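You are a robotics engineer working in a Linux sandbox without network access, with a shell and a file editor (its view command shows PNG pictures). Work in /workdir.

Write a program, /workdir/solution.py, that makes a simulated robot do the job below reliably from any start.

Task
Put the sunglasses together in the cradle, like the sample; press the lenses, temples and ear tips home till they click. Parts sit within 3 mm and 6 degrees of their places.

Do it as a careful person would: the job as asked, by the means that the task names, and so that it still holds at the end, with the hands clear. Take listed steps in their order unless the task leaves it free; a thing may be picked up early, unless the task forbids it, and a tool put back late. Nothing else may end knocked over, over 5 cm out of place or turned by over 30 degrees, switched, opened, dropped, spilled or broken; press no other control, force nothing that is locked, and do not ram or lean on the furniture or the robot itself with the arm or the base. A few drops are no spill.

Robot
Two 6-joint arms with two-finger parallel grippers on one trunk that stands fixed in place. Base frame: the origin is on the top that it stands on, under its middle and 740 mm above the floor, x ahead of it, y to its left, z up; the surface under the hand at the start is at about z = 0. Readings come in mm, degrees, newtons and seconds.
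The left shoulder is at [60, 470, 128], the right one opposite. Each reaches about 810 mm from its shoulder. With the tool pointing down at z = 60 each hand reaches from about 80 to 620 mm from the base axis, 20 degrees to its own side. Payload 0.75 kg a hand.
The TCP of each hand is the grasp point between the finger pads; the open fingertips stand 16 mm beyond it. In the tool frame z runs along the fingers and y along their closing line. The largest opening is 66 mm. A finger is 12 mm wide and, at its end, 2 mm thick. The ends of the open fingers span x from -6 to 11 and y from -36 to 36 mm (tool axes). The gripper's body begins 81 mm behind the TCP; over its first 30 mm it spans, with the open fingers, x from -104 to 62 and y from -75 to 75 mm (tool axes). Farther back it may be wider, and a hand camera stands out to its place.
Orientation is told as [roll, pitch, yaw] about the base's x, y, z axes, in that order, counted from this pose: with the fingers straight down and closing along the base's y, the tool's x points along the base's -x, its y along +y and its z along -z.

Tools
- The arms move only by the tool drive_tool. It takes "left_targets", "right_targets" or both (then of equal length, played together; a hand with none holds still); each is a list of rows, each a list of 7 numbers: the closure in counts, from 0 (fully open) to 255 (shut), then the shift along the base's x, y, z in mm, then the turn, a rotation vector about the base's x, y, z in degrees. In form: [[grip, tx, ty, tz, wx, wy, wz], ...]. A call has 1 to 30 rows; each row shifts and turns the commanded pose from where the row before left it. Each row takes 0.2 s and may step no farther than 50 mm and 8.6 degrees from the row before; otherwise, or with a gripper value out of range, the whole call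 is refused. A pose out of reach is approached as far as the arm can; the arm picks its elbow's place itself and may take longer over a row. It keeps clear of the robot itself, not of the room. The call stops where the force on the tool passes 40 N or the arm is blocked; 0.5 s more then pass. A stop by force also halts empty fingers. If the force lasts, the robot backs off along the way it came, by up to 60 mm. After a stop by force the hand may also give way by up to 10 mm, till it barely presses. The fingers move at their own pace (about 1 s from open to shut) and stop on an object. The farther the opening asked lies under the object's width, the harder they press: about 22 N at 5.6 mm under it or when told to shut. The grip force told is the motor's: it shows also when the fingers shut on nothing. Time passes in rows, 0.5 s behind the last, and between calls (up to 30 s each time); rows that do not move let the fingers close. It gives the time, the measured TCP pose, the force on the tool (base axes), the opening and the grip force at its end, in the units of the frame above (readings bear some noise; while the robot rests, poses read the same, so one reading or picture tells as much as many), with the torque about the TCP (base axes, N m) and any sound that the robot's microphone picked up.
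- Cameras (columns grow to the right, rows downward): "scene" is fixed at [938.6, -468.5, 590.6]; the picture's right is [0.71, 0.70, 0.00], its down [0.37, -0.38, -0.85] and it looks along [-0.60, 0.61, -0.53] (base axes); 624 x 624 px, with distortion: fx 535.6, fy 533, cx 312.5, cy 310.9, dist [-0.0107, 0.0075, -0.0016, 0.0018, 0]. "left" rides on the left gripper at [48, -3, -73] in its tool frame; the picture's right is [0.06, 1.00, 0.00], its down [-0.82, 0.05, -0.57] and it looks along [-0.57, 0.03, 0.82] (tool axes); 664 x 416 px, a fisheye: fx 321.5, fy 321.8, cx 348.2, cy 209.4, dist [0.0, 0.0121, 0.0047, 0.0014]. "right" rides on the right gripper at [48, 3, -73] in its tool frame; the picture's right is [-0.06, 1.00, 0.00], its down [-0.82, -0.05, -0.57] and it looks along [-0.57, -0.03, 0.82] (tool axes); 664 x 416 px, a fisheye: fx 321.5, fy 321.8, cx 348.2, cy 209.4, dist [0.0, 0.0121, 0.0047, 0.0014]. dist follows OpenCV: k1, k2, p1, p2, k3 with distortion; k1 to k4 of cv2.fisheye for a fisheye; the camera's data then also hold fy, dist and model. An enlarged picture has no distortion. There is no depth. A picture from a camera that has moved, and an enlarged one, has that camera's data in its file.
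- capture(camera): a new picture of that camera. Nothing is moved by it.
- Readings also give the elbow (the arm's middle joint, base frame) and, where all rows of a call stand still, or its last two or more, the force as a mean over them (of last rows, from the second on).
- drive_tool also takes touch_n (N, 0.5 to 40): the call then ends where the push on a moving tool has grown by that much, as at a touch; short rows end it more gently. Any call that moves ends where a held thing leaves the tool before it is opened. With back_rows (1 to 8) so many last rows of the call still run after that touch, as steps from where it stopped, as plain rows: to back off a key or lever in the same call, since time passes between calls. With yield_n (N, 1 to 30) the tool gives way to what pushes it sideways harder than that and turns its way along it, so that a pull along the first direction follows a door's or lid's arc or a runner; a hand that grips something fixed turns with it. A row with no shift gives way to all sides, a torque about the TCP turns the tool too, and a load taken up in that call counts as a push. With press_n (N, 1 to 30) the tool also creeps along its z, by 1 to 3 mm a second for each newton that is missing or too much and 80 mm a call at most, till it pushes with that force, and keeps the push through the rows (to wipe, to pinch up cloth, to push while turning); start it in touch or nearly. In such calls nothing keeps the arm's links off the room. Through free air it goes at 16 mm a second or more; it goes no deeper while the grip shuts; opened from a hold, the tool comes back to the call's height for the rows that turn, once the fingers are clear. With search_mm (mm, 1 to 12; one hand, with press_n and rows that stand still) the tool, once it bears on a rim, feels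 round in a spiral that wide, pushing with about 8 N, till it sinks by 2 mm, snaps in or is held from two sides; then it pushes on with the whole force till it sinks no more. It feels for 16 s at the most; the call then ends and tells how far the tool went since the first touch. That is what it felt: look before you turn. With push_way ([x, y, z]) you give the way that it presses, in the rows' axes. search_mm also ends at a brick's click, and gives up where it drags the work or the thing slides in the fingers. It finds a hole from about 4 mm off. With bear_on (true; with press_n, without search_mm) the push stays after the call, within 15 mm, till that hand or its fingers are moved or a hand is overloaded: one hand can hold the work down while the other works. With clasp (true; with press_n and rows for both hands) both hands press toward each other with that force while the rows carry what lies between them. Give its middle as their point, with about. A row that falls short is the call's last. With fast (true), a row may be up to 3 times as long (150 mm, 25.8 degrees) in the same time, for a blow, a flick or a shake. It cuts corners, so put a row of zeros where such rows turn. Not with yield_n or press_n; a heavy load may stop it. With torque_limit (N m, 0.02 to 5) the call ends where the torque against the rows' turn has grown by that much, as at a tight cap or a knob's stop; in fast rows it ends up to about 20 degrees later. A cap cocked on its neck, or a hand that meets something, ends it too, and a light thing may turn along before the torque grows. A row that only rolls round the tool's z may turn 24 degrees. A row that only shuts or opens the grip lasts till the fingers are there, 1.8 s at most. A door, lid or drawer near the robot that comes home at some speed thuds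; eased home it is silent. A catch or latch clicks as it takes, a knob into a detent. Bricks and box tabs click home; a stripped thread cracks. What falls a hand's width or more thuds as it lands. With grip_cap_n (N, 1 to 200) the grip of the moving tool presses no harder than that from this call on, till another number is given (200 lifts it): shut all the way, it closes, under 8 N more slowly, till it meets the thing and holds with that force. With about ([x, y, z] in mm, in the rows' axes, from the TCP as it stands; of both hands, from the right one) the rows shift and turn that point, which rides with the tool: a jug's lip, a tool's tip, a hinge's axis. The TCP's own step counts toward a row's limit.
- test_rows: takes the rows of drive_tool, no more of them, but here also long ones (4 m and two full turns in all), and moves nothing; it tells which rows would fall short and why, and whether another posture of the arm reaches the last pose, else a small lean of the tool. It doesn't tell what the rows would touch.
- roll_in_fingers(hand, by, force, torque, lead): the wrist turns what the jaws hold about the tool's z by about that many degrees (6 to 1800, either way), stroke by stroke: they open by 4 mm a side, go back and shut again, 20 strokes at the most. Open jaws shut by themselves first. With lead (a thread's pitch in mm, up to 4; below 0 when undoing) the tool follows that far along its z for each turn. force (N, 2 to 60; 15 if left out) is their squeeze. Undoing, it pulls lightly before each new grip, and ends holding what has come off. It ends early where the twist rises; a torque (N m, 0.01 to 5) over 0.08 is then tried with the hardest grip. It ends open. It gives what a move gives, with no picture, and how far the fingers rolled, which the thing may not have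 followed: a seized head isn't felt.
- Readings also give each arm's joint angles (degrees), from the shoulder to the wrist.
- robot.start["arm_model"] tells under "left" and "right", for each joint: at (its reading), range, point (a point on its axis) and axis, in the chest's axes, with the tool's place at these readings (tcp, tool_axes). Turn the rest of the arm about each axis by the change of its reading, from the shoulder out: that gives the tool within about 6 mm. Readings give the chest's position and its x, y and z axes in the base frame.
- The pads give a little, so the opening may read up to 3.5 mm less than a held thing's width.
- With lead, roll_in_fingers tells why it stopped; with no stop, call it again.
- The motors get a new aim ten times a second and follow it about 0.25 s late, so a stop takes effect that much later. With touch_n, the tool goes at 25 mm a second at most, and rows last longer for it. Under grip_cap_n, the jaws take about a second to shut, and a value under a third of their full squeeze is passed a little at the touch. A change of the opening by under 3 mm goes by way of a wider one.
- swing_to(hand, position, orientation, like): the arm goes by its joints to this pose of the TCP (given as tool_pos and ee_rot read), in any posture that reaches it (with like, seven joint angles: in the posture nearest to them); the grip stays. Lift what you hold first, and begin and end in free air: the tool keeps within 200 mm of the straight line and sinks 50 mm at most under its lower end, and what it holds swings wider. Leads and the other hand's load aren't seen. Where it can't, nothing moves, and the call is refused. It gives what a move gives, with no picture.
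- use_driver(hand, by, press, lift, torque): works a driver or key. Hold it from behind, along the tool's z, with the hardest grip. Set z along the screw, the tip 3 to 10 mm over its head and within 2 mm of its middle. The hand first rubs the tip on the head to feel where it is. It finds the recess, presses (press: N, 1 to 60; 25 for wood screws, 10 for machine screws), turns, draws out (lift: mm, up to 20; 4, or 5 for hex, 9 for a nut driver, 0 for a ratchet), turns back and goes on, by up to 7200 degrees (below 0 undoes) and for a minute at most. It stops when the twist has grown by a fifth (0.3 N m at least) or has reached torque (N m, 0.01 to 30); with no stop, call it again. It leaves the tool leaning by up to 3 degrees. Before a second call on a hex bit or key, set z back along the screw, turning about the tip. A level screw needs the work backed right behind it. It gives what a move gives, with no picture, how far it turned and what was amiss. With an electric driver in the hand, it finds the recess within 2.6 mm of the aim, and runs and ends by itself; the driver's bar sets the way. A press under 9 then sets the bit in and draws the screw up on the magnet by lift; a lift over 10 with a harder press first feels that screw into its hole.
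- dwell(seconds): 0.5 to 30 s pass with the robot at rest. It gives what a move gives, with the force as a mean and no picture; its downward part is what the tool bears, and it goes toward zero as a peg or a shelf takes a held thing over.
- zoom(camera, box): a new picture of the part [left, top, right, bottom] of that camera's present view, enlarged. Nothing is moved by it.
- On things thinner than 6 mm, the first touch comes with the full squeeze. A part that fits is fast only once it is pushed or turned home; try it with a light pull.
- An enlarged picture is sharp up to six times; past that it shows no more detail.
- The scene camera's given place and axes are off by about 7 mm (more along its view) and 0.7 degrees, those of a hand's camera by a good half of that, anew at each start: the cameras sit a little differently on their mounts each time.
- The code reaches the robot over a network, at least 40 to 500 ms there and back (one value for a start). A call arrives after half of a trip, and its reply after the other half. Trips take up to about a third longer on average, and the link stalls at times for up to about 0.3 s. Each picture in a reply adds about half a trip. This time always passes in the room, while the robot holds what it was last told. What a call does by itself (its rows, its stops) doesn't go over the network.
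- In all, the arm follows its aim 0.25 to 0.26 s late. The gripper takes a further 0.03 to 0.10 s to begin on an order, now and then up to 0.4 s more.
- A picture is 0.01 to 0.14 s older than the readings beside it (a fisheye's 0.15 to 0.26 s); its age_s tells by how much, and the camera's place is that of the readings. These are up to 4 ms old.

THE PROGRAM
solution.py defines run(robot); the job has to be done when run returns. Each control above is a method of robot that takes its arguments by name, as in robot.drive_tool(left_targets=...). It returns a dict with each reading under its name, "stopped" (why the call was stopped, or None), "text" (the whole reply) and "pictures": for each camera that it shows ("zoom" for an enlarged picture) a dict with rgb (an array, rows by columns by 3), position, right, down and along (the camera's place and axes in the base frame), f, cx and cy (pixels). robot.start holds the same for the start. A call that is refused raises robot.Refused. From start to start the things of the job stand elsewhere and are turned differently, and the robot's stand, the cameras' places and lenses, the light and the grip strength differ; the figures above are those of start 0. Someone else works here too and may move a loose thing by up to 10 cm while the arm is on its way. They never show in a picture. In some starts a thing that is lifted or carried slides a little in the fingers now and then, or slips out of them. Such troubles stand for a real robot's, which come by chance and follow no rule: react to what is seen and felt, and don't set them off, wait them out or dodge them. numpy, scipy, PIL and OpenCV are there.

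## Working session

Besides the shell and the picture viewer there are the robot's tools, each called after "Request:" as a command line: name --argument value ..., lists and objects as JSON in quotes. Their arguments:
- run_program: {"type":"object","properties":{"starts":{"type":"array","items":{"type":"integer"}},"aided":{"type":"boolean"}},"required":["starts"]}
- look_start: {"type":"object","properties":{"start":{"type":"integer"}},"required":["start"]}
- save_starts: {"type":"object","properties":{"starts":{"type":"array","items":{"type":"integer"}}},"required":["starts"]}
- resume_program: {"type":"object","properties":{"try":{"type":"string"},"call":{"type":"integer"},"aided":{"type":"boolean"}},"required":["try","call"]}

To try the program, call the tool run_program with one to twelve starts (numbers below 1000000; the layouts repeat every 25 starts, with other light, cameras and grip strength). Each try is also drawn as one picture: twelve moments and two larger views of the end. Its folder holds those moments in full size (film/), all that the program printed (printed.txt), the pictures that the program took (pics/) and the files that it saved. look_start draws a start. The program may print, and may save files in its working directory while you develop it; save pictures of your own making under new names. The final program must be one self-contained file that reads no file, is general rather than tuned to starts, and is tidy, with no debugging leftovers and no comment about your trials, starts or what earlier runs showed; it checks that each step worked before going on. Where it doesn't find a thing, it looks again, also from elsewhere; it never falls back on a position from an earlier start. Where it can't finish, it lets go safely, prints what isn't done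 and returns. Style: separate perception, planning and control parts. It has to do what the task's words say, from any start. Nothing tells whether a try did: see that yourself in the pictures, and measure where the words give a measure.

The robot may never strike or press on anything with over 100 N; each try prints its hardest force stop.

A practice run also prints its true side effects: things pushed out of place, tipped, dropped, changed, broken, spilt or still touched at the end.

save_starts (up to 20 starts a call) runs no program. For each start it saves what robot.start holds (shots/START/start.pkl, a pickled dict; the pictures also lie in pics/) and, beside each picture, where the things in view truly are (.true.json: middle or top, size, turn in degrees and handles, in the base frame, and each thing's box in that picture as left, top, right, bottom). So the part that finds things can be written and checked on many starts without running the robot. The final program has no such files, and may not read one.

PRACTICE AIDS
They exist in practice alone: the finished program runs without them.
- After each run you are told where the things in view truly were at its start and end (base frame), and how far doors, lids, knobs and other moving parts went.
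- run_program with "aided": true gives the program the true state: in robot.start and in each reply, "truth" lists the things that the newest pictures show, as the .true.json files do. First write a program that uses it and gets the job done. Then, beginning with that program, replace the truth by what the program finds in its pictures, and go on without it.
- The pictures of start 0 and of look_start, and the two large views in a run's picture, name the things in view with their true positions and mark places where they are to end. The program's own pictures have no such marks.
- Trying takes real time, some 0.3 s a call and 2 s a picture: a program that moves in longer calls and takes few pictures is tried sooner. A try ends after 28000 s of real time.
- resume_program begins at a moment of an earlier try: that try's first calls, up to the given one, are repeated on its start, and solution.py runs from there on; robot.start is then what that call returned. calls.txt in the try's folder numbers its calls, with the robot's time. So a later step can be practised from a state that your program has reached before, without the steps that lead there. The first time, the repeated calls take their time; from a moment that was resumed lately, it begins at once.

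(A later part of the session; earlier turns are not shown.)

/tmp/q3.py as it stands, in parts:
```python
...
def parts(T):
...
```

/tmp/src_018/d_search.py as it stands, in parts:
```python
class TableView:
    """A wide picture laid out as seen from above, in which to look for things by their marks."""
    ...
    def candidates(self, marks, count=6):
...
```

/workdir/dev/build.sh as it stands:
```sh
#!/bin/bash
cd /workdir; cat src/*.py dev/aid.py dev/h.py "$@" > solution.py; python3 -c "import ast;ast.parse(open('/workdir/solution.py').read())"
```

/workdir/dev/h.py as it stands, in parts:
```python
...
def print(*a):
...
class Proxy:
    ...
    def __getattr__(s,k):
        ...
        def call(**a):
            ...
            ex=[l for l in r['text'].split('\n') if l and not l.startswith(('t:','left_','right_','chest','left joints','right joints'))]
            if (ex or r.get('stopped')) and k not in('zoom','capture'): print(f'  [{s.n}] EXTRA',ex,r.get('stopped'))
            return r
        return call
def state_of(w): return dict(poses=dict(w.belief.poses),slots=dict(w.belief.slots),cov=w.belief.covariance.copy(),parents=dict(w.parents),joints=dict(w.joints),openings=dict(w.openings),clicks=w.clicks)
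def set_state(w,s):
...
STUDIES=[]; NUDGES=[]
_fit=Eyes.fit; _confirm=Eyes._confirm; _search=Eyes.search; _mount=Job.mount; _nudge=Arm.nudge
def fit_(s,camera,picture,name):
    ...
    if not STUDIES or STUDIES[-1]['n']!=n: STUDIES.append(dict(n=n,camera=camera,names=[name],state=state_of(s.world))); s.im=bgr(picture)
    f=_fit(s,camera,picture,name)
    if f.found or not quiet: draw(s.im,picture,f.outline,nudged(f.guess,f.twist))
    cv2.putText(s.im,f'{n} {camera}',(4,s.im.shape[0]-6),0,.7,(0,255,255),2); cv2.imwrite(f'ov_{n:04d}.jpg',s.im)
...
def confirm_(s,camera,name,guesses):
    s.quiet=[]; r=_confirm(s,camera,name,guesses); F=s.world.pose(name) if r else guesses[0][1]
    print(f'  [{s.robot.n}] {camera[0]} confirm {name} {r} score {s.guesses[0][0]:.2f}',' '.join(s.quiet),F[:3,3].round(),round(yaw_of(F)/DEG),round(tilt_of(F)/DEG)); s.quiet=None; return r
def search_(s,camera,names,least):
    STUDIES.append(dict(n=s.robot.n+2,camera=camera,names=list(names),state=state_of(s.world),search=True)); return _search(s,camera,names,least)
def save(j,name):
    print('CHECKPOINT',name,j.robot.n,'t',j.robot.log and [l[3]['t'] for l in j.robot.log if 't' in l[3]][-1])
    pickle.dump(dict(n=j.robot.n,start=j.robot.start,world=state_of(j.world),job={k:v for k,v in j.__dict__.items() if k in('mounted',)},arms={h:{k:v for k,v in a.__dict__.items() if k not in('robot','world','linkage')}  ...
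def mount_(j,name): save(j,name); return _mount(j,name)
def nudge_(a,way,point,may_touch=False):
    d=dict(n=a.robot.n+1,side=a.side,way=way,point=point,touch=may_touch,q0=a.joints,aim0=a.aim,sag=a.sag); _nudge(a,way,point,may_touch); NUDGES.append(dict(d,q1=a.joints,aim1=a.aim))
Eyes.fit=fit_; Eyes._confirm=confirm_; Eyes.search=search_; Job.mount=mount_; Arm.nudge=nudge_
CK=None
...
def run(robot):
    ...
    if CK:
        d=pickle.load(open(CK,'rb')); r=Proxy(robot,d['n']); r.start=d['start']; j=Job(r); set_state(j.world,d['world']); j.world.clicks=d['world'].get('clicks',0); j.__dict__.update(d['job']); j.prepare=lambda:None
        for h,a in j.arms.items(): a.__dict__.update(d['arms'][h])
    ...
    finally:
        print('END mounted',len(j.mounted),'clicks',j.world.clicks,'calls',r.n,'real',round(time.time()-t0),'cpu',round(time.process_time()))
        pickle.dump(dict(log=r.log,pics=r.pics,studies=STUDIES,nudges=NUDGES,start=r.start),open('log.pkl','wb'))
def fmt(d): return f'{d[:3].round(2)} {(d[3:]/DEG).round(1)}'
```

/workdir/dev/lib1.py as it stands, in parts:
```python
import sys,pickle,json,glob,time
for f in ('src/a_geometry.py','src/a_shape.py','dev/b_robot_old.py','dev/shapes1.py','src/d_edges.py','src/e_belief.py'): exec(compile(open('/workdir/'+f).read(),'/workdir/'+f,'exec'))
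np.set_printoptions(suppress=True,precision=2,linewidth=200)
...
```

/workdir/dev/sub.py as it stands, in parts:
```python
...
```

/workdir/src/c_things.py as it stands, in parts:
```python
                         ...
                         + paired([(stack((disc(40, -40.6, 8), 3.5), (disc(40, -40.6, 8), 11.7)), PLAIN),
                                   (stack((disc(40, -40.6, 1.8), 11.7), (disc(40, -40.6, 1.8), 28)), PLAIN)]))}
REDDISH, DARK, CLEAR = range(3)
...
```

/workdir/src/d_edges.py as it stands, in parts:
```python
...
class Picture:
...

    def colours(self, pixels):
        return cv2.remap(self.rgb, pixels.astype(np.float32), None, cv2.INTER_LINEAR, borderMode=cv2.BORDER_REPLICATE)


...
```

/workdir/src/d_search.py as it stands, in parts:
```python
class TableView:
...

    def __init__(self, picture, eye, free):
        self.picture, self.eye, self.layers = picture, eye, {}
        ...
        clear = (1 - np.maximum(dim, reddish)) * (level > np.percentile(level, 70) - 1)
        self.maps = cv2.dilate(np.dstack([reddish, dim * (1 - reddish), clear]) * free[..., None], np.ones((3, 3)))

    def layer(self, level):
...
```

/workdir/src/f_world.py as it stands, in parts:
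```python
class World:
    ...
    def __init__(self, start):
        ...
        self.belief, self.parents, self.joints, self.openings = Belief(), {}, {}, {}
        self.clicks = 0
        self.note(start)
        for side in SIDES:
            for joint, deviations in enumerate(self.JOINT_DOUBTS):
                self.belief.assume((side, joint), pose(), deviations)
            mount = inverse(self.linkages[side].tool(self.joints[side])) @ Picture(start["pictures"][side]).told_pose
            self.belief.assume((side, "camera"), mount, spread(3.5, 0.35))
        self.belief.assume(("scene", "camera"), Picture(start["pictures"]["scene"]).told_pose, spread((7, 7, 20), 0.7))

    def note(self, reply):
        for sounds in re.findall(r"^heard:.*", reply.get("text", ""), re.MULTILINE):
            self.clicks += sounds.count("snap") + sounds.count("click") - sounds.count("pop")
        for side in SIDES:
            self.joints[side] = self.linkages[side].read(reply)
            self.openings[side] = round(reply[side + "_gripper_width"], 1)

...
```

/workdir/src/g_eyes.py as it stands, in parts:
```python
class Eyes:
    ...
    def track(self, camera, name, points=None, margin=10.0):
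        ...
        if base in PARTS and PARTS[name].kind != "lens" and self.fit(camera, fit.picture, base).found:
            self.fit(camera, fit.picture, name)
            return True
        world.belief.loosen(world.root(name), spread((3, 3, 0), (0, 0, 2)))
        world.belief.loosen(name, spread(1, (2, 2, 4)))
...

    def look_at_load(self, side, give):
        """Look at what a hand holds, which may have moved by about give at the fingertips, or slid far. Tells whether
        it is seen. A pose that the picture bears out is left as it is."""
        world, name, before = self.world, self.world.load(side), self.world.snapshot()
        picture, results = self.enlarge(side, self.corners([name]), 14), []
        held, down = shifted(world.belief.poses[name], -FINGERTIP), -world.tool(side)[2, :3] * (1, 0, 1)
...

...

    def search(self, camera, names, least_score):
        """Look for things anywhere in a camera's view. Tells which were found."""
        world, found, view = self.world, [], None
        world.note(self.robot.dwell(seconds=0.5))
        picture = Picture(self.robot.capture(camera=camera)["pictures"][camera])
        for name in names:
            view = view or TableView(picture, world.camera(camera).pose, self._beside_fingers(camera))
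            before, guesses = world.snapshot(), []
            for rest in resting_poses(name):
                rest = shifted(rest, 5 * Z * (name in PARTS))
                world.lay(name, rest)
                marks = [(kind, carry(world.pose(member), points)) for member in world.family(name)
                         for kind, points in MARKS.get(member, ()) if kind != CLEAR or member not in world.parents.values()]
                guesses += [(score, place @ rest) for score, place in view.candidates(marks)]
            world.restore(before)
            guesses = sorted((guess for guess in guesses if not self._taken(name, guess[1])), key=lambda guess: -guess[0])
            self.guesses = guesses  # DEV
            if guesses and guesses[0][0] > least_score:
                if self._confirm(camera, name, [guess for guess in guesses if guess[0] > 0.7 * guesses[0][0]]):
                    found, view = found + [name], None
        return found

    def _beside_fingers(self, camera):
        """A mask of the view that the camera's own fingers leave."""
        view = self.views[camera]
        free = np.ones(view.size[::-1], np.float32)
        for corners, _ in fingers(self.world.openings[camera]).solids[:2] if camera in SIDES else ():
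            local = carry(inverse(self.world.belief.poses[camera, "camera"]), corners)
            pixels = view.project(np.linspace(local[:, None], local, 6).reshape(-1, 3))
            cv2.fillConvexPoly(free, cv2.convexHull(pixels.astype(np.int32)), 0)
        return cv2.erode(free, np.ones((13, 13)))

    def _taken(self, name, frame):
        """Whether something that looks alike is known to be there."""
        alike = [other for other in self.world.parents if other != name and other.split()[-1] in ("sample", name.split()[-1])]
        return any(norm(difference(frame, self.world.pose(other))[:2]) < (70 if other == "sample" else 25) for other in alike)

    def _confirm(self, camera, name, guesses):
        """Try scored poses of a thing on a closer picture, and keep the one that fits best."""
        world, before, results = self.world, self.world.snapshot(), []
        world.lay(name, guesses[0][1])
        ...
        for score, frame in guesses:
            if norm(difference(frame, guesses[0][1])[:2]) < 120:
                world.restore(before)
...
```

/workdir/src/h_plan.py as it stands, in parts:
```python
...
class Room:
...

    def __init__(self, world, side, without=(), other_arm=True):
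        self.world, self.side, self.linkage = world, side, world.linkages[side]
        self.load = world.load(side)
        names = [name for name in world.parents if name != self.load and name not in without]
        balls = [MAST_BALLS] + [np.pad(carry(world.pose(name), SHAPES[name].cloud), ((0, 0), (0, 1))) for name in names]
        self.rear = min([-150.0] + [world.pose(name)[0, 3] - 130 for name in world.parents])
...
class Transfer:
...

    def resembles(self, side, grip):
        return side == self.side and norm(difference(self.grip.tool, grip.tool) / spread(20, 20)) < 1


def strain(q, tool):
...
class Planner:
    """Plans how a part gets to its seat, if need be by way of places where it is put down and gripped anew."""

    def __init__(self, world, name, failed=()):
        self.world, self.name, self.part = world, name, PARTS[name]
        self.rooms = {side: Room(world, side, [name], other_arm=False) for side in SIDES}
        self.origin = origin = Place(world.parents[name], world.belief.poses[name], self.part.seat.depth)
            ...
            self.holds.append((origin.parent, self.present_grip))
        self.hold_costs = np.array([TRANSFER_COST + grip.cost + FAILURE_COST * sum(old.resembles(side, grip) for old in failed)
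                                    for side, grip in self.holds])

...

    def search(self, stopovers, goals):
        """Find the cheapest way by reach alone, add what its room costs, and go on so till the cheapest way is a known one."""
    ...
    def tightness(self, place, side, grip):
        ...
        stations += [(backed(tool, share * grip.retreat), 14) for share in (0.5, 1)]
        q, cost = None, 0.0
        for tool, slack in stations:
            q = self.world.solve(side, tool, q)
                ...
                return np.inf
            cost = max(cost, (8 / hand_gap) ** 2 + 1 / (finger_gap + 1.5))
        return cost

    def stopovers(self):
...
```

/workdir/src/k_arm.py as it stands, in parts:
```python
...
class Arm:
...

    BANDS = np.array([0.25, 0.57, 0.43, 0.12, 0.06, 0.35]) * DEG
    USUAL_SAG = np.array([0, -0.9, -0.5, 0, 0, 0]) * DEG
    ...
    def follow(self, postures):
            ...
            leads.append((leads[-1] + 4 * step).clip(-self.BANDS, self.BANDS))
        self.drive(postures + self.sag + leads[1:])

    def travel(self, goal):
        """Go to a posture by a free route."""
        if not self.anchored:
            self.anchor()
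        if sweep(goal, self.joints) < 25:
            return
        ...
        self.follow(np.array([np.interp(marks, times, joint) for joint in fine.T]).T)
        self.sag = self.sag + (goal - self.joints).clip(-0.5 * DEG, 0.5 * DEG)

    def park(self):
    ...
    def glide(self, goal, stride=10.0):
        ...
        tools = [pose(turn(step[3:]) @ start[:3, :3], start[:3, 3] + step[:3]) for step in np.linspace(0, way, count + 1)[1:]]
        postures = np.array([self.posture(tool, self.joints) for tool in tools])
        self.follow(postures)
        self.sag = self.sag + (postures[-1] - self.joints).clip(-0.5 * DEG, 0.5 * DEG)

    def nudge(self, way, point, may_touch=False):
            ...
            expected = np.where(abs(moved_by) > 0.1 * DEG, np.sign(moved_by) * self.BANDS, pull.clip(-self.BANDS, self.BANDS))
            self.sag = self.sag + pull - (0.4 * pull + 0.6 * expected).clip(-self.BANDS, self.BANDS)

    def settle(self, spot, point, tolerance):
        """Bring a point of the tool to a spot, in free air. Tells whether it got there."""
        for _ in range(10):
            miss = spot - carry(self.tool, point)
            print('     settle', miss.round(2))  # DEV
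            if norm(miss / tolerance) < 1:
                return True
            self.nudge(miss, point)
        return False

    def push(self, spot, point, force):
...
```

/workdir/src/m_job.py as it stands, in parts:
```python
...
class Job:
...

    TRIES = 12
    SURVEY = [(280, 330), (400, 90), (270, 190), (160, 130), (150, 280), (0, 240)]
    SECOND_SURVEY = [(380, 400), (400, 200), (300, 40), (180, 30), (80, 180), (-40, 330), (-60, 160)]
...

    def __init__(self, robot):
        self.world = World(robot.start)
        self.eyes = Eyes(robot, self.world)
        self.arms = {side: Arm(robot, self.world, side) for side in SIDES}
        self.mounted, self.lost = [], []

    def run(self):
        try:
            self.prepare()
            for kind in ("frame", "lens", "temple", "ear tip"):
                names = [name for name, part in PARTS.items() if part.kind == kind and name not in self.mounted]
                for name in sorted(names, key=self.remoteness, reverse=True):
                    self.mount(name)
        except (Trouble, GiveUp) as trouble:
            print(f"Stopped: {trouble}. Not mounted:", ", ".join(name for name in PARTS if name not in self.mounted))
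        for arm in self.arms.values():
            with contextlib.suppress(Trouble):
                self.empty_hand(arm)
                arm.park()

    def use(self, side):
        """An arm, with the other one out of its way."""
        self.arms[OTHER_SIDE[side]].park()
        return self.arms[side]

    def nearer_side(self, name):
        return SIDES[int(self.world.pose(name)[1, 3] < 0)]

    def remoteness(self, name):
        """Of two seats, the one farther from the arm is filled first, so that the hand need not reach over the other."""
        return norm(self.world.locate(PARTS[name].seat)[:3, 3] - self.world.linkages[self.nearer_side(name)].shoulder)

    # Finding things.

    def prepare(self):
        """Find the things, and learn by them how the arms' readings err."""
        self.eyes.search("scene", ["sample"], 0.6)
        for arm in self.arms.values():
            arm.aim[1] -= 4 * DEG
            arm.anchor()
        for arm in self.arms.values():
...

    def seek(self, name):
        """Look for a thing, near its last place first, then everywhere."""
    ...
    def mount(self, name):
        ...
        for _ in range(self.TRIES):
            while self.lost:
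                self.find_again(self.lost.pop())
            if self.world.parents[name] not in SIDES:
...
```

```bash
cd /workdir; python3 - <<'E'
exec(open('/workdir/dev/sub.py').read())
sub('src/h_plan.py','''
    def resembles(self, side, grip):
        return side == self.side and norm(difference(self.grip.tool, grip.tool) / spread(20, 20)) < 1
''','')
sub('src/h_plan.py','''gripped anew."""

    def __init__(self, world, name, failed=()):
        self.world, self.name, self.part = world, name, PARTS[name]''','''gripped anew.
    It shuns the tool poses at which something has failed."""

    def __init__(self, world, name, failed=()):
        self.world, self.name, self.part, self.failed = world, name, PARTS[name], failed''')
sub('src/h_plan.py',"Room(world, side, [name], other_arm=False) for","Room(world, side, name, other_arm=False) for")
sub('src/h_plan.py',"""np.array([TRANSFER_COST + grip.cost + FAILURE_COST * sum(old.resembles(side, grip) for old in failed)
                                    for side, grip in self.holds])""","np.array([TRANSFER_COST + grip.cost for _, grip in self.holds])")
sub('src/h_plan.py',"""        q, cost = None, 0.0
""","""        q, cost, failures = None, 0.0, sum(norm(difference(tool, other) / spread(20, 20)) < 1 for other in self.failed)
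""")
sub('src/h_plan.py',"""(finger_gap + 1.5))
        return cost
""","""(finger_gap + 1.5))
        return cost + FAILURE_COST * failures
""")
sub('src/h_plan.py',"without=(), other_arm","without=None, other_arm")
sub('src/h_plan.py',"""        names = [name for name in world.parents if name != self.load and name not in without]
""","""        left_out = [member for name in (self.load, without) if name for member in world.family(name)]
        names = [name for name in world.parents if name not in left_out]
""")
sub('src/f_world.py',"self.clicks = 0\n","self.clicks = self.pops = 0\n")
sub('src/f_world.py',"""sounds.count("click") - sounds.count("pop")
""","""sounds.count("click")
            self.pops += sounds.count("pop")
""")
sub('src/k_arm.py',"[0.25, 0.57, 0.43, 0.12, 0.06, 0.35]","[0.29, 0.62, 0.5, 0.06, 0.08, 0.26]")
sub('src/k_arm.py',"""        self.sag = self.sag + (goal - self.joints).clip(-0.5 * DEG, 0.5 * DEG)
""","")
sub('src/k_arm.py',"""        self.drive(postures + self.sag + leads[1:])
""","""        self.drive(postures + self.sag + leads[1:])
        self.adjust_sag((postures[-1] - self.joints).clip(-0.5 * DEG, 0.5 * DEG))

    def adjust_sag(self, change):
        \"\"\"The sag is kept within bounds, so that an arm that has met something does not push ever harder.\"\"\"
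        self.sag = (self.sag + change).clip(self.USUAL_SAG - 1.2 * DEG, self.USUAL_SAG + 1.2 * DEG)
""")
sub('src/k_arm.py',"""        postures = np.array([self.posture(tool, self.joints) for tool in tools])
        self.follow(postures)
        self.sag = self.sag + (postures[-1] - self.joints).clip(-0.5 * DEG, 0.5 * DEG)
""","""        self.follow(np.array([self.posture(tool, self.joints) for tool in tools]))
""")
sub('src/k_arm.py',"self.sag = self.sag + pull - (0.4 * pull + 0.6 * expected).clip(-self.BANDS, self.BANDS)","self.adjust_sag(pull - (0.4 * pull + 0.6 * expected).clip(-self.BANDS, self.BANDS))")
sub('src/k_arm.py',"""in free air. Tells whether it got there.\"\"\"
        for _ in range(10):""","""in free air.\"\"\"
        for leeway in np.linspace(1, 1.6, 15):""")
sub('src/k_arm.py',"""            if norm(miss / tolerance) < 1:
                return True
            self.nudge(miss, point)
        return False
""","""            if norm(miss / tolerance) < leeway:
                return
            self.nudge(miss, point)
        raise Trouble(f"the {self.side} hand does not get to its place")
""")
sub('src/g_eyes.py',"""            self.fit(camera, fit.picture, name)
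            return True
""","""            if self.fit(camera, fit.picture, name).support > 0.35:
                return True
""")
s=open('src/g_eyes.py').read()
a=s.index('    def search'); b=s.index('    def _confirm')
s=s[:a]+'''    def search(self, camera, names, least_score):
        """Look for things anywhere in a camera's view. Tells which were found."""
        world, missing, view = self.world, list(names), None
        world.note(self.robot.dwell(seconds=0.5))
        picture = Picture(self.robot.capture(camera=camera)["pictures"][camera])
        for name in names:
            view = view or self._table_view(camera, picture, missing)
            guesses = [guess for guess in self._guesses(view, name) if self._possible(camera, name, guess[1])]
            for _ in range(2):
                if name in missing and guesses and guesses[0][0] > least_score:
                    near = [norm(difference(frame, guesses[0][1])[:2]) < 110 for _, frame in guesses]
                    if self._confirm(camera, name, list(itertools.compress(guesses, near))):
                        missing, view = [other for other in missing if other != name], None
                    guesses = list(itertools.compress(guesses, np.logical_not(near)))
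        return [name for name in names if name not in missing]

    def _table_view(self, camera, picture, missing):
        """The view from above, without the camera's own fingers and the things that are known."""
        world, eye = self.world, self.world.camera(camera).pose
        sought = [member for name in missing for member in world.family(name)]
        known = [(SHAPES[name], inverse(eye) @ world.pose(name)) for name in world.parents if name not in sought]
        own = [(fingers(world.openings[camera]), inverse(eye) @ world.tool(camera))] if camera in SIDES else []
        return TableView(picture, eye, picture.cover(own, 6), picture.cover(known, 2))

    def _guesses(self, view, name):
        """Scores and poses of a thing, with all that is on it, the best first."""
        world, before, guesses = self.world, self.world.snapshot(), []
        for rest in resting_poses(name):
            rest = shifted(rest, 5 * Z * (name in PARTS))
            world.lay(name, rest)
            marks = [(kind, carry(world.pose(member), points)) for member in world.family(name)
                     for kind, points in MARKS.get(member, ()) if kind != CLEAR or member not in world.parents.values()]
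            guesses += [(score, place @ rest) for score, place in view.candidates(marks)]
        world.restore(before)
        return sorted(guesses, key=lambda guess: -guess[0])

    def _possible(self, camera, name, frame):
        """Whether a pose can be looked at closely, and is not that of the sample, whose parts look like the others."""
        world, middle = self.world, carry(frame, SHAPES[name].centres.mean(0))
        on_sample = name != "sample" and "sample" in world.parents and norm(middle[:2] - world.pose("sample")[:2, 3]) < 55
        return not on_sample and unit(carry(inverse(world.camera(camera).pose), middle))[2] > 0.62

'''+s[b:]
s=s.replace("if norm(difference(frame, guesses[0][1])[:2]) < 120:","if score > 0.7 * guesses[0][0]:")
open('src/g_eyes.py','w').write(s)
sub('src/d_edges.py',"""    def colours(self, pixels):""","""    def cover(self, placed, margin):
        \"\"\"A mask of the coloured solids of (shape, pose in the camera) pairs, some pixels wider than they are.\"\"\"
        mask = np.zeros(self.size[::-1], np.float32)
        for corners, colour in (solid for shape, where in placed for solid in moved(where, shape.solids)):
            if colour not in (PLAIN, STROKE) and corners[:, 2].min() > 0:
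                pixels = self.project(np.linspace(corners[:, None], corners, 6).reshape(-1, 3)).clip(-1e4, 1e4)
                cv2.fillConvexPoly(mask, cv2.convexHull(pixels.astype(np.int32)), 1)
        return cv2.dilate(mask, np.ones((2 * margin + 1,) * 2))

    def colours(self, pixels):""")
sub('src/d_search.py',"picture, eye, free):","picture, eye, hidden, known):")
sub('src/d_search.py',"""        self.maps = cv2.dilate(np.dstack([reddish, dim * (1 - reddish), clear]) * free[..., None], np.ones((3, 3)))
""","""        maps = np.dstack([reddish * (1 - known), dim * (1 - reddish) * (1 - known), np.maximum(clear, known)])
        self.maps = cv2.dilate(maps * (1 - hidden[..., None]), np.ones((3, 3)))
""")
sub('src/c_things.py',"""(disc(40, -40.6, 1.8), 28)), PLAIN)]))}""","""(disc(40, -40.6, 1.8), 28)), PLAIN),
                                   patch(oblong(40, 44.6, 2.46, 4.48), 18.3, HOLLOW)]))}""")

s=open('src/m_job.py').read()
a=s.index('    def __init__(self, robot)'); b=s.index('    # Finding things.')
s=s[:a]+'''    def __init__(self, robot):
        self.world = World(robot.start)
        self.eyes = Eyes(robot, self.world)
        self.arms = {side: Arm(robot, self.world, side) for side in SIDES}
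        self.mounted, self.lost, self.failed = [], [], []

    def run(self):
        try:
            self.prepare()
            for _ in range(self.TRIES):
                if len(self.mounted) < len(PARTS):
                    self.step()
        except (Trouble, GiveUp) as trouble:
            print(f"Stopped: {trouble}.")
        for arm in self.arms.values():
            with contextlib.suppress(Trouble):
                self.empty_hand(arm)
                arm.park()
        if len(self.mounted) < len(PARTS):
            print("Not mounted:", ", ".join(name for name in PARTS if name not in self.mounted))
        elif not self.all_clicked():
            print("All parts are in their seats, but one was not heard to click home.")

    def step(self):
        """Make one transfer of the part that comes next."""
        while self.lost:
            self.find_again(self.lost.pop())
        names = [name for name in PARTS if name not in self.mounted]
        kind = min((PARTS[name].kind for name in names), key=self.KINDS.index)
        held = [name for name in names if self.world.parents[name] in SIDES]
        name = (held or easiest_order(self.world, [name for name in names if PARTS[name].kind == kind]))[0]
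        planner = Planner(self.world, name, self.failed)
        transfer = planner.next_transfer() if PARTS[name].kind == kind else planner.put_down()
        if transfer is None:
            raise GiveUp(f"no arm can take the {name} to its seat")
        if self.attempt(self.move, transfer) and transfer.goal is PARTS[name].seat:
            self.mounted.append(name)
            for other in 2 * [other for other in self.mounted[::-1] if PARTS[other].kind == kind]:
                if not self.all_clicked() and (again := Planner(self.world, other, self.failed).search([], [PARTS[other].seat])):
                    self.attempt(self.press_again, again)

    def attempt(self, action, transfer):
        """Do something by a transfer and tell whether it has worked. If it has not, get the hand clear."""
        print('TRANSFER', transfer.name, transfer.side, round(transfer.grip.width, 1), round(np.arcsin(-transfer.grip.tool[2, 0]) / DEG), round(transfer.cost, 2), transfer.goal.parent, action.__name__)  # DEV
        try:
            action(self.use(transfer.side), transfer)
            return True
        except Trouble as trouble:
            print(f"{transfer.name}: {trouble}")
            if not isinstance(trouble, Changed):
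                place = self.world.locate(transfer.goal) if self.world.load(transfer.side) else self.world.pose(transfer.name)
                self.failed.append(place @ transfer.grip.tool)
            self.draw_back(self.arms[transfer.side], transfer)
            return False

    def all_clicked(self, *more):
        \"\"\"Whether the mounted parts, and some more, have been heard to click. The frame has no click.\"\"\"
        return self.world.clicks - self.world.pops >= len({*self.mounted, *more} - {"frame"})

    def use(self, side):
        """An arm, with the other one out of its way."""
        self.arms[OTHER_SIDE[side]].park()
        return self.arms[side]

    def nearer_side(self, name):
        return SIDES[int(self.world.pose(name)[1, 3] < 0)]

'''+s[b:]
s=s.replace("    TRIES = 12\n","    TRIES = 45\n    KINDS = [\"frame\", \"lens\", \"temple\", \"ear tip\"]\n")
s=s.replace('''        for side in SIDES:
            self.visit(side, "cradle")
            if not missing''','''        for side in SIDES:
            for name in ["cradle"] + ["frame"] * (side == self.nearer_side("frame")):
                with contextlib.suppress(Changed):
                    self.visit(side, name)
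            if not missing''')
a=s.index('    def seek(self'); 
s=s[:a]+'''    def seek(self, name, everywhere=False):
        """Look for a thing near its last place, and then everywhere if so told. Tells whether it was found."""
        last, side = self.world.pose(name)[:2, 3], self.nearer_side(name)
        sides = sorted((side, OTHER_SIDE[side]), key=lambda side: bool(self.world.load(side)))
        views = [(side, target) for side in sides for target in (last, *disc(*last, 90, 4))
                 if norm(target - self.world.linkages[side].shoulder[:2]) < 750]
        far = [np.array((x, y * way)) for x, y in self.SURVEY + self.SECOND_SURVEY for way in (1, -1) if everywhere]
        views += [(SIDES[int(target[1] < 0)], target) for target in sorted(far, key=lambda target: norm(target - last))]
        return any(self.face(side, target, 280) and self.eyes.search(side, [name], 0.55) for side, target in views)

    def find_again(self, name):
        """Look for a thing at its place, then for what it was on, and then for the thing by itself."""
        root = self.world.root(name)

        def in_place():
            side = self.nearer_side(name)
            return self.face(side, self.world.pose(name)[:2, 3], 230) and self.eyes.track(side, name)

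        if name == root or not (in_place() or self.seek(root) and in_place()):
            self.mounted = [other for other in self.mounted if other != name]
            if not self.seek(name, everywhere=True):
                raise GiveUp(f"the {name} is not found")

    def visit(self, side, name):
        """Look at a thing from above if this arm does not know its place well."""
        if self.eyes.unsureness(side, name) > 4 and self.face(side, self.world.pose(name)[:2, 3], 230):
            self.see(side, name)

    def see(self, side, name, points=None, margin=10.0):
        if not self.eyes.track(side, name, points, margin):
            self.lost.append(name)
            raise Changed(f"the {name} is not seen where it was")

    # Handling parts.

    def move(self, arm, transfer):
        """Take a part to a transfer's goal, and press it home if that is its seat."""
        world, name, seat = self.world, transfer.name, PARTS[transfer.name].seat
        if not world.load(arm.side):
            self.approach(arm, transfer)
            self.lift(arm, transfer)
        if not any(self.lower(arm, transfer, offset) for offset in self.FEELING):
            raise Trouble("it does not go into its place")
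        if transfer.goal is not seat:
            self.release(arm, transfer, spread(1.5, 3))
        elif PARTS[name].kind in ("frame", "lens"):
            self.release(arm, transfer, spread((1.2, 1.2, 0.3), (0.5, 0.5, 2)))
        if transfer.goal is seat and name != "frame":
            self.press_home(arm, transfer)
            return
        arm.glide(backed(arm.tool, transfer.grip.retreat))
        self.see(arm.side, name)
        if transfer.goal is seat and norm(difference(world.belief.poses[name], seat.pose) / spread((3, 3, 1.5), (2, 1.2, 5))) > 1:
            raise Trouble("it does not lie flat between the pegs")

    def press_again(self, arm, transfer):
        self.approach(arm, transfer)
        self.press_home(arm, transfer)

    def draw_back(self, arm, transfer):
        """Get a hand clear after a trouble, with the part if it still holds it."""
        world, grip = self.world, transfer.grip
        near = norm(difference(arm.tool, world.pose(transfer.name) @ grip.tool)[:3])
        with contextlib.suppress(Trouble):
            arm.relax()
        self.note_slip(arm)
        with contextlib.suppress(Trouble):
            if not world.load(arm.side):
                arm.open_to(max(world.openings[arm.side], grip.width + 10))
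                arm.glide(backed(arm.tool, max(grip.retreat - near, 5)))
        with contextlib.suppress(Trouble):
            arm.glide(shifted(arm.tool, Z * 30), 5)

    def note_slip(self, arm):
        """If a part has slipped out of a hand, take it to be in the place below, or else on the table."""
        world, name = self.world, self.world.load(arm.side)
        if name and world.openings[arm.side] < 2:
            spot = world.pose(name)[:3, 3]
            world.lay(name, shifted(resting_poses(name)[0], spot * (1, 1, 0)))
            for place in (PARTS[name].seat, PARTS[name].store):
                if place and norm((spot - world.locate(place)[:3, 3]) / (8, 8, 70)) < 1:
                    world.put(name, place.parent, place.pose, spread((1, 1, 3), 2))
            self.lost.append(name)

    def empty_hand(self, arm):
        """Put down what a hand holds or, failing that, let go of it just above the table."""
        world = self.world
        for _ in range(3):
            if transfer := world.load(arm.side) and Planner(world, world.load(arm.side), self.failed).put_down():
                self.attempt(self.move, transfer)
        if world.load(arm.side):
            arm.park()
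            for _ in range(5):
                arm.glide(shifted(arm.tool, -Z * max(Room(world, arm.side).gap(arm.joints) - 6, 0)))
            arm.open_to(FULL_OPENING)

    def widest(self, arm, transfer, q):
        """How far there is room to open round a part."""
        room = Room(self.world, arm.side, transfer.name, other_arm=False)
        gaps = {opening: min(room.gaps(q, opening)[0], 3) for opening in transfer.grip.width + np.array([17, 13, 9, 6])}
        return next(opening for opening, gap in gaps.items() if gap > max(gaps.values()) - 0.7)

    def approach(self, arm, transfer):
        """Bring the open fingers round a part."""
        name, side, grip = transfer.name, arm.side, transfer.grip

        def grasp():
            return self.world.pose(name) @ grip.tool

        self.visit(side, name)
        arm.open_to(self.widest(arm, transfer, arm.posture(grasp())))
        arm.travel(arm.posture(backed(grasp(), grip.retreat)))
        self.see(side, name, margin=20)
        arm.glide(backed(grasp(), grip.retreat - 12))
        arm.glide(backed(grasp(), 14))
        self.see(side, name)
        arm.settle(carry(backed(grasp(), 5), FINGERTIP), FINGERTIP, (1.5, 1.5, 2.5))
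        arm.settle(carry(grasp(), FINGERTIP), FINGERTIP, (1.8, 1.8, 0.9))

    def lift(self, arm, transfer):
        world, name, side = self.world, transfer.name, arm.side
        arm.open_to(0)
        print('   width', world.openings[side])  # DEV
        if not -4 < world.openings[side] - transfer.grip.width < 2.5:
            raise Trouble("the fingers missed it")
        world.attach(name, side)
        give = spread((0.3, 1, 0.2), (2, 0.7, 2)) if PARTS[name].kind == "temple" else spread((0.7, 1.5, 0.4), (2, 2, 4))
        world.belief.loosen(name, give, transfer.grip.tool @ pose(None, FINGERTIP))
        arm.glide(shifted(arm.tool, Z * (transfer.origin.depth + 25)), 5)
        before = world.snapshot()
        if self.eyes.look(side, name).support < 0.68:
            world.restore(before)
            self.see_load(arm, transfer)

    def above(self, transfer, height):
        """The tool's pose with its load at a height over the goal."""
        return shifted(self.world.locate(transfer.goal), Z * height) @ inverse(self.world.belief.poses[transfer.name])

    def see_load(self, arm, transfer):
        if self.world.openings[arm.side] < 2:
            raise Changed("it has slipped out of the fingers")
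        if not self.eyes.look_at_load(arm.side):
            raise Trouble("it is not seen in the fingers")
        if norm(difference(inverse(self.world.belief.poses[transfer.name]), transfer.grip.tool) / spread(5, 7)) > 1:
            raise Changed("it has slid in the fingers")

    def see_goal(self, arm, transfer):
        if transfer.goal.parent == "cradle":
            self.see(arm.side, "cradle", margin=5)
        elif transfer.goal.parent in PARTS:
            self.see(arm.side, transfer.goal.parent, self.world.locate(transfer.goal)[None, :3, 3], 45)
        elif transfer.goal.parent == "temple tray":
            self.eyes.look(arm.side, "temple tray")

    def lower(self, arm, transfer, offset):
        """Bring a held part over its place and lower it into it. Where it lands on the rim, lift it again."""
        world, goal = self.world, transfer.goal
        arm.travel(arm.posture(self.above(transfer, goal.depth + 35)))
        self.see_load(arm, transfer)
        self.see_goal(arm, transfer)
        arm.glide(self.above(transfer, goal.depth + 9))
        self.see_goal(arm, transfer)
        engaged, play = max(goal.depth - 3, 2.5), 1.1 if 0 < goal.depth < 4 else 4.0
        nose, spot = world.belief.poses[transfer.name][:3, 3], carry(world.locate(goal), (*offset, 0))
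        for _ in range(3):
            arm.settle(spot + Z * (goal.depth + 2.5), nose, (0.6, 0.6, 1.6))
            for deeper in (0, 1.5, 3, 5):
                arm.nudge(spot + Z * (min(engaged, goal.depth - 1) - 1.5 - deeper) - carry(arm.tool, nose), nose, may_touch=True)
                miss = carry(arm.tool, nose) - spot
                print('   lower', offset, miss.round(2))  # DEV
                strayed = norm(miss[:2]) > 1 and deeper == 0 and miss[2] > goal.depth - 2
                if miss[2] < engaged or strayed:
                    break
            if miss[2] < engaged and norm(miss[:2]) < play:
                return True
            for rise in (3, 4, 6):
                if carry(arm.tool, nose)[2] < spot[2] + goal.depth + 1:
                    arm.nudge(Z * (spot[2] + goal.depth + rise - carry(arm.tool, nose)[2]), nose, may_touch=True)
            if not strayed:
                break
        self.unsettle()
        arm.glide(self.above(transfer, goal.depth + 35))
        return False

    def unsettle(self):
        """The cradle and the frame in it may have been pushed a little."""
        self.world.belief.loosen("cradle", spread((0.3, 0.3, 0), (0, 0, 0.15)))
        if self.world.parents["frame"] == "cradle":
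            self.world.belief.loosen("frame", spread((0.6, 0.6, 0.05), (0.1, 0.05, 0.5)))

    def release(self, arm, transfer, doubt):
        arm.open_to(self.widest(arm, transfer, arm.joints), relaxing=True)
        self.world.put(transfer.name, transfer.goal.parent, transfer.goal.pose, doubt)
        self.unsettle()

    # Pressing parts home.

    def press_home(self, arm, transfer):
        lens = PARTS[transfer.name].kind == "lens"
        (self.press_lens if lens else self.press_gripped)(arm, transfer)
        with contextlib.suppress(Trouble):
            arm.glide(backed(arm.tool, transfer.grip.retreat))
            self.see(arm.side, "frame" if lens else transfer.name)

    def press(self, arm, name, spot, point):
        """Push harder and harder till all has clicked. Tells whether anything has."""
        clicks = self.world.clicks
        for force in (2, 4, 7, 10, 14):
            arm.push(spot, point, force)
            miss = carry(arm.tool, point) - spot
            print('   press', force, miss.round(2))  # DEV
            astray = miss[2] < -2.5 or norm(miss[:2]) > 5
            if astray and self.world.clicks == clicks:
                raise Trouble("the push misses its seat")
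            if astray or self.all_clicked(name) and miss[2] < 1.3:
                break
        return self.world.clicks > clicks

    def press_gripped(self, arm, transfer):
        """Press a part in the fingers and let go while pressing. If it pops out then, grip and press it anew."""
        world, name, spot = self.world, transfer.name, self.world.locate(transfer.goal)[:3, 3]
        for _ in range(3):
            nose = carry(inverse(arm.tool), world.pose(name)[:3, 3])
            arm.open_to(0)
            # An ear tip that has not clicked stays on its pin: lifting it could draw the temple out.
            if not self.press(arm, name, spot, nose) and PARTS[name].kind == "temple" and world.load(arm.side):
                raise Trouble("it does not click")
            pops = world.pops
            self.release(arm, transfer, spread(0.3 if self.all_clicked(name) else (0.3, 0.3, 3), 0.7))
            if world.pops == pops:
                return
            with contextlib.suppress(Trouble):
                arm.settle(spot, nose, (0.8, 0.8, 3))

    def press_lens(self, arm, transfer):
        """Press a lens that lies in its rim with the tips of the shut fingers."""
        spot = carry(self.world.pose(transfer.name), Z * LENS_THICKNESS)
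        corner = FINGERTIP - X * FINGERTIP_HALF_WIDTH * np.tanh(20 * arm.tool[2, 0])
        arm.glide(shifted(arm.tool, Z * 16))
        arm.open_to(0)
        arm.settle(spot + Z * 5, corner, (2, 2, 2))
        clicked = self.press(arm, transfer.name, spot, corner)
        arm.relax()
        arm.glide(shifted(arm.tool, Z * 12))
        arm.open_to(FULL_OPENING - 10)
        if not clicked:
            raise Trouble("it does not click")


def run(robot):
    Job(robot).run()
'''
s=s.replace('''            with contextlib.suppress(Trouble):
                self.use(side).travel(q)
                return True
        return False
''','''            with contextlib.suppress(Trouble):
                self.use(side).travel(q)
                if not self.world.load(side):
                    self.arms[side].open_to(FULL_OPENING)
                return True
        return False
''').replace('''        while self.lost:
''','''        for arm in self.arms.values():
            self.note_slip(arm)
        while self.lost:
''')
open('src/m_job.py','w').write(s)
sub('src/g_eyes.py','''side, give):
        """Look at what a hand holds, which may have moved by about give at the fingertips, or slid far. Tells whether
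        it is seen. A pose that the picture bears out is left as it is."""''','''side):
        """Look at what a hand holds and tell whether it is seen. Its pose is taken anew only if it is seen to have slid."""''')
sub('src/g_eyes.py',"picture, results = self.enlarge(side, self.corners([name]), 14), []","picture, give, results = self.enlarge(side, self.corners([name]), 14), spread((1, 0.3, 1), (1, 3, 1)), []")
h='dev/h.py'
sub(h,"clicks=w.clicks)","clicks=w.clicks,pops=w.pops)")
sub(h,"_mount=Job.mount","_step=Job.step"); sub(h,"def mount_(j,name): save(j,name); return _mount(j,name)","def step_(j): save(j,''); return _step(j)"); sub(h,"Job.mount=mount_","Job.step=step_; Eyes.look_at_load=load_")
sub(h,"s.guesses[0][0]","guesses[0][0]"); sub(h,"('mounted',)","('mounted','lost','failed')"); sub(h,"j.__dict__.update(d['job'])","j.world.pops=d['world'].get('pops',0); j.__dict__.update(d['job'])")
sub(h,"'clicks',j.world.clicks","'clicks',j.world.clicks,'pops',j.world.pops")
sub(h,"def search_(","""_load=Eyes.look_at_load
def load_(s,side):
    n=s.world.load(side); P=s.world.belief.poses[n]; s.quiet=[]; r=_load(s,side); D=s.world.belief.poses[n]@inverse(P)
    print(f'  [{s.robot.n}] {side[0]} load {n} {r}',s.quiet[0],max(s.quiet),len(s.quiet),fmt(np.r_[carry(D,FINGERTIP)-FINGERTIP,turn_vector(D)]),s.world.openings[side]); s.quiet=None
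    pl=s._placed(side,n); cv2.imwrite(f'ov_{s.robot.n:04d}.jpg',draw(bgr(s.pic),s.pic,Outline(s.pic,pl),pl[0][1])); return r
def search_(""")
sub(h,"    f=_fit(s,camera,picture,name)\n","    f=_fit(s,camera,picture,name); s.pic=picture\n")
sub(h,"and k not in('zoom','capture')","and (k not in('zoom','capture') or 'heard' in r['text'])")
E
dev/build.sh; python3 -m pyflakes solution.py 2>/dev/null | head; python3 dev/p1.py 3
```

```text
 3 |Fl17/7 0.6|Lr37/4 0.9|Rr37/-0 0.7|Ll6/5 0.6|Rl6/-0 0.4|Ll10/-0 0.5|Rl10/-0 0.7|3s
```

```bash
cd /workdir; python3 - <<'E'
exec(open('/workdir/dev/sub.py').read())
f='src/m_job.py'
sub(f,'''            for name in ["cradle"] + ["frame"] * (side == self.nearer_side("frame")):
                with contextlib.suppress(Changed):
                    self.visit(side, name)
''','''            with contextlib.suppress(Changed):
                self.visit(side, "cradle")
''')
sub(f,'''                if len(self.mounted) < len(PARTS):
                    self.step()
''','''                with contextlib.suppress(Changed):
                    if len(self.mounted) < len(PARTS):
                        self.step()
''')
sub(f,'''        name = (held or easiest_order(self.world, [name for name in names if PARTS[name].kind == kind]))[0]
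''','''        name = (held or easiest_order(self.world, [name for name in names if PARTS[name].kind == kind]))[0]
        if not held:
            self.visit(self.nearer_side(name), name)
''')
sub(f,'''        if transfer is None:
            raise GiveUp(f"no arm can take the {name} to its seat")
        if self.attempt''','''        if held and transfer is None:
            self.let_go(self.arms[self.world.parents[name]])
        elif transfer is None:
            raise GiveUp(f"no arm can take the {name} to its seat")
        elif self.attempt''')
sub(f,'''        """Put down what a hand holds or, failing that, let go of it just above the table."""
''','')
sub(f,'''            arm.park()
            for _ in range(5):
                arm.glide(shifted(arm.tool, -Z * max(Room(world, arm.side).gap(arm.joints) - 6, 0)))
            arm.open_to(FULL_OPENING)
''','''            self.let_go(arm)

    def let_go(self, arm):
        """Open a hand just above a free place of the table, for a part that cannot be set down in any planned way."""
        world, name = self.world, self.world.load(arm.side)
        places = itertools.islice(Planner(world, name).table_places(), 30)
        targets = sorted((place.pose[:2, 3] for place in places), key=lambda target: norm(target - arm.linkage.shoulder[:2]))
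        if not any(self.face(arm.side, target, 200) for target in targets):
            arm.park()
        for _ in range(5):
            arm.glide(shifted(arm.tool, -Z * max(Room(world, arm.side).gap(arm.joints) - 4, 0)))
        arm.open_to(FULL_OPENING)
        self.lose(name)
        arm.glide(shifted(arm.tool, Z * 60))
''')
sub(f,'''        """If a part has slipped out of a hand, take it to be in the place below, or else on the table."""
        world, name = self.world, self.world.load(arm.side)
        if name and world.openings[arm.side] < 2:
            spot = world.pose(name)[:3, 3]
            world.lay(name, shifted(resting_poses(name)[0], spot * (1, 1, 0)))
            for place in (PARTS[name].seat, PARTS[name].store):
                if place and norm((spot - world.locate(place)[:3, 3]) / (8, 8, 70)) < 1:
                    world.put(name, place.parent, place.pose, spread((1, 1, 3), 2))
            self.lost.append(name)
''','''        if self.world.load(arm.side) and self.world.openings[arm.side] < 2:
            self.lose(self.world.load(arm.side))

    def lose(self, name):
        """A part that has left the fingers is taken to be in the place below them, or else on the table."""
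        world, spot = self.world, self.world.pose(name)[:3, 3]
        world.lay(name, shifted(resting_poses(name)[0], spot * (1, 1, 0)))
        for place in (PARTS[name].seat, PARTS[name].store):
            if place and norm((spot - world.locate(place)[:3, 3]) / (8, 8, 70)) < 1:
                world.put(name, place.parent, place.pose, spread((1, 1, 3), 2))
        self.lost.append(name)
''')
sub(f,'''            raise Trouble("it is not seen in the fingers")
''','''            arm.glide(shifted(arm.tool, Z * 40))
            if not self.eyes.look_at_load(arm.side):
                self.let_go(arm)
                raise Changed("it is not seen how it lies in the fingers")
''')
E
dev/build.sh
```

```text
(no output)
```

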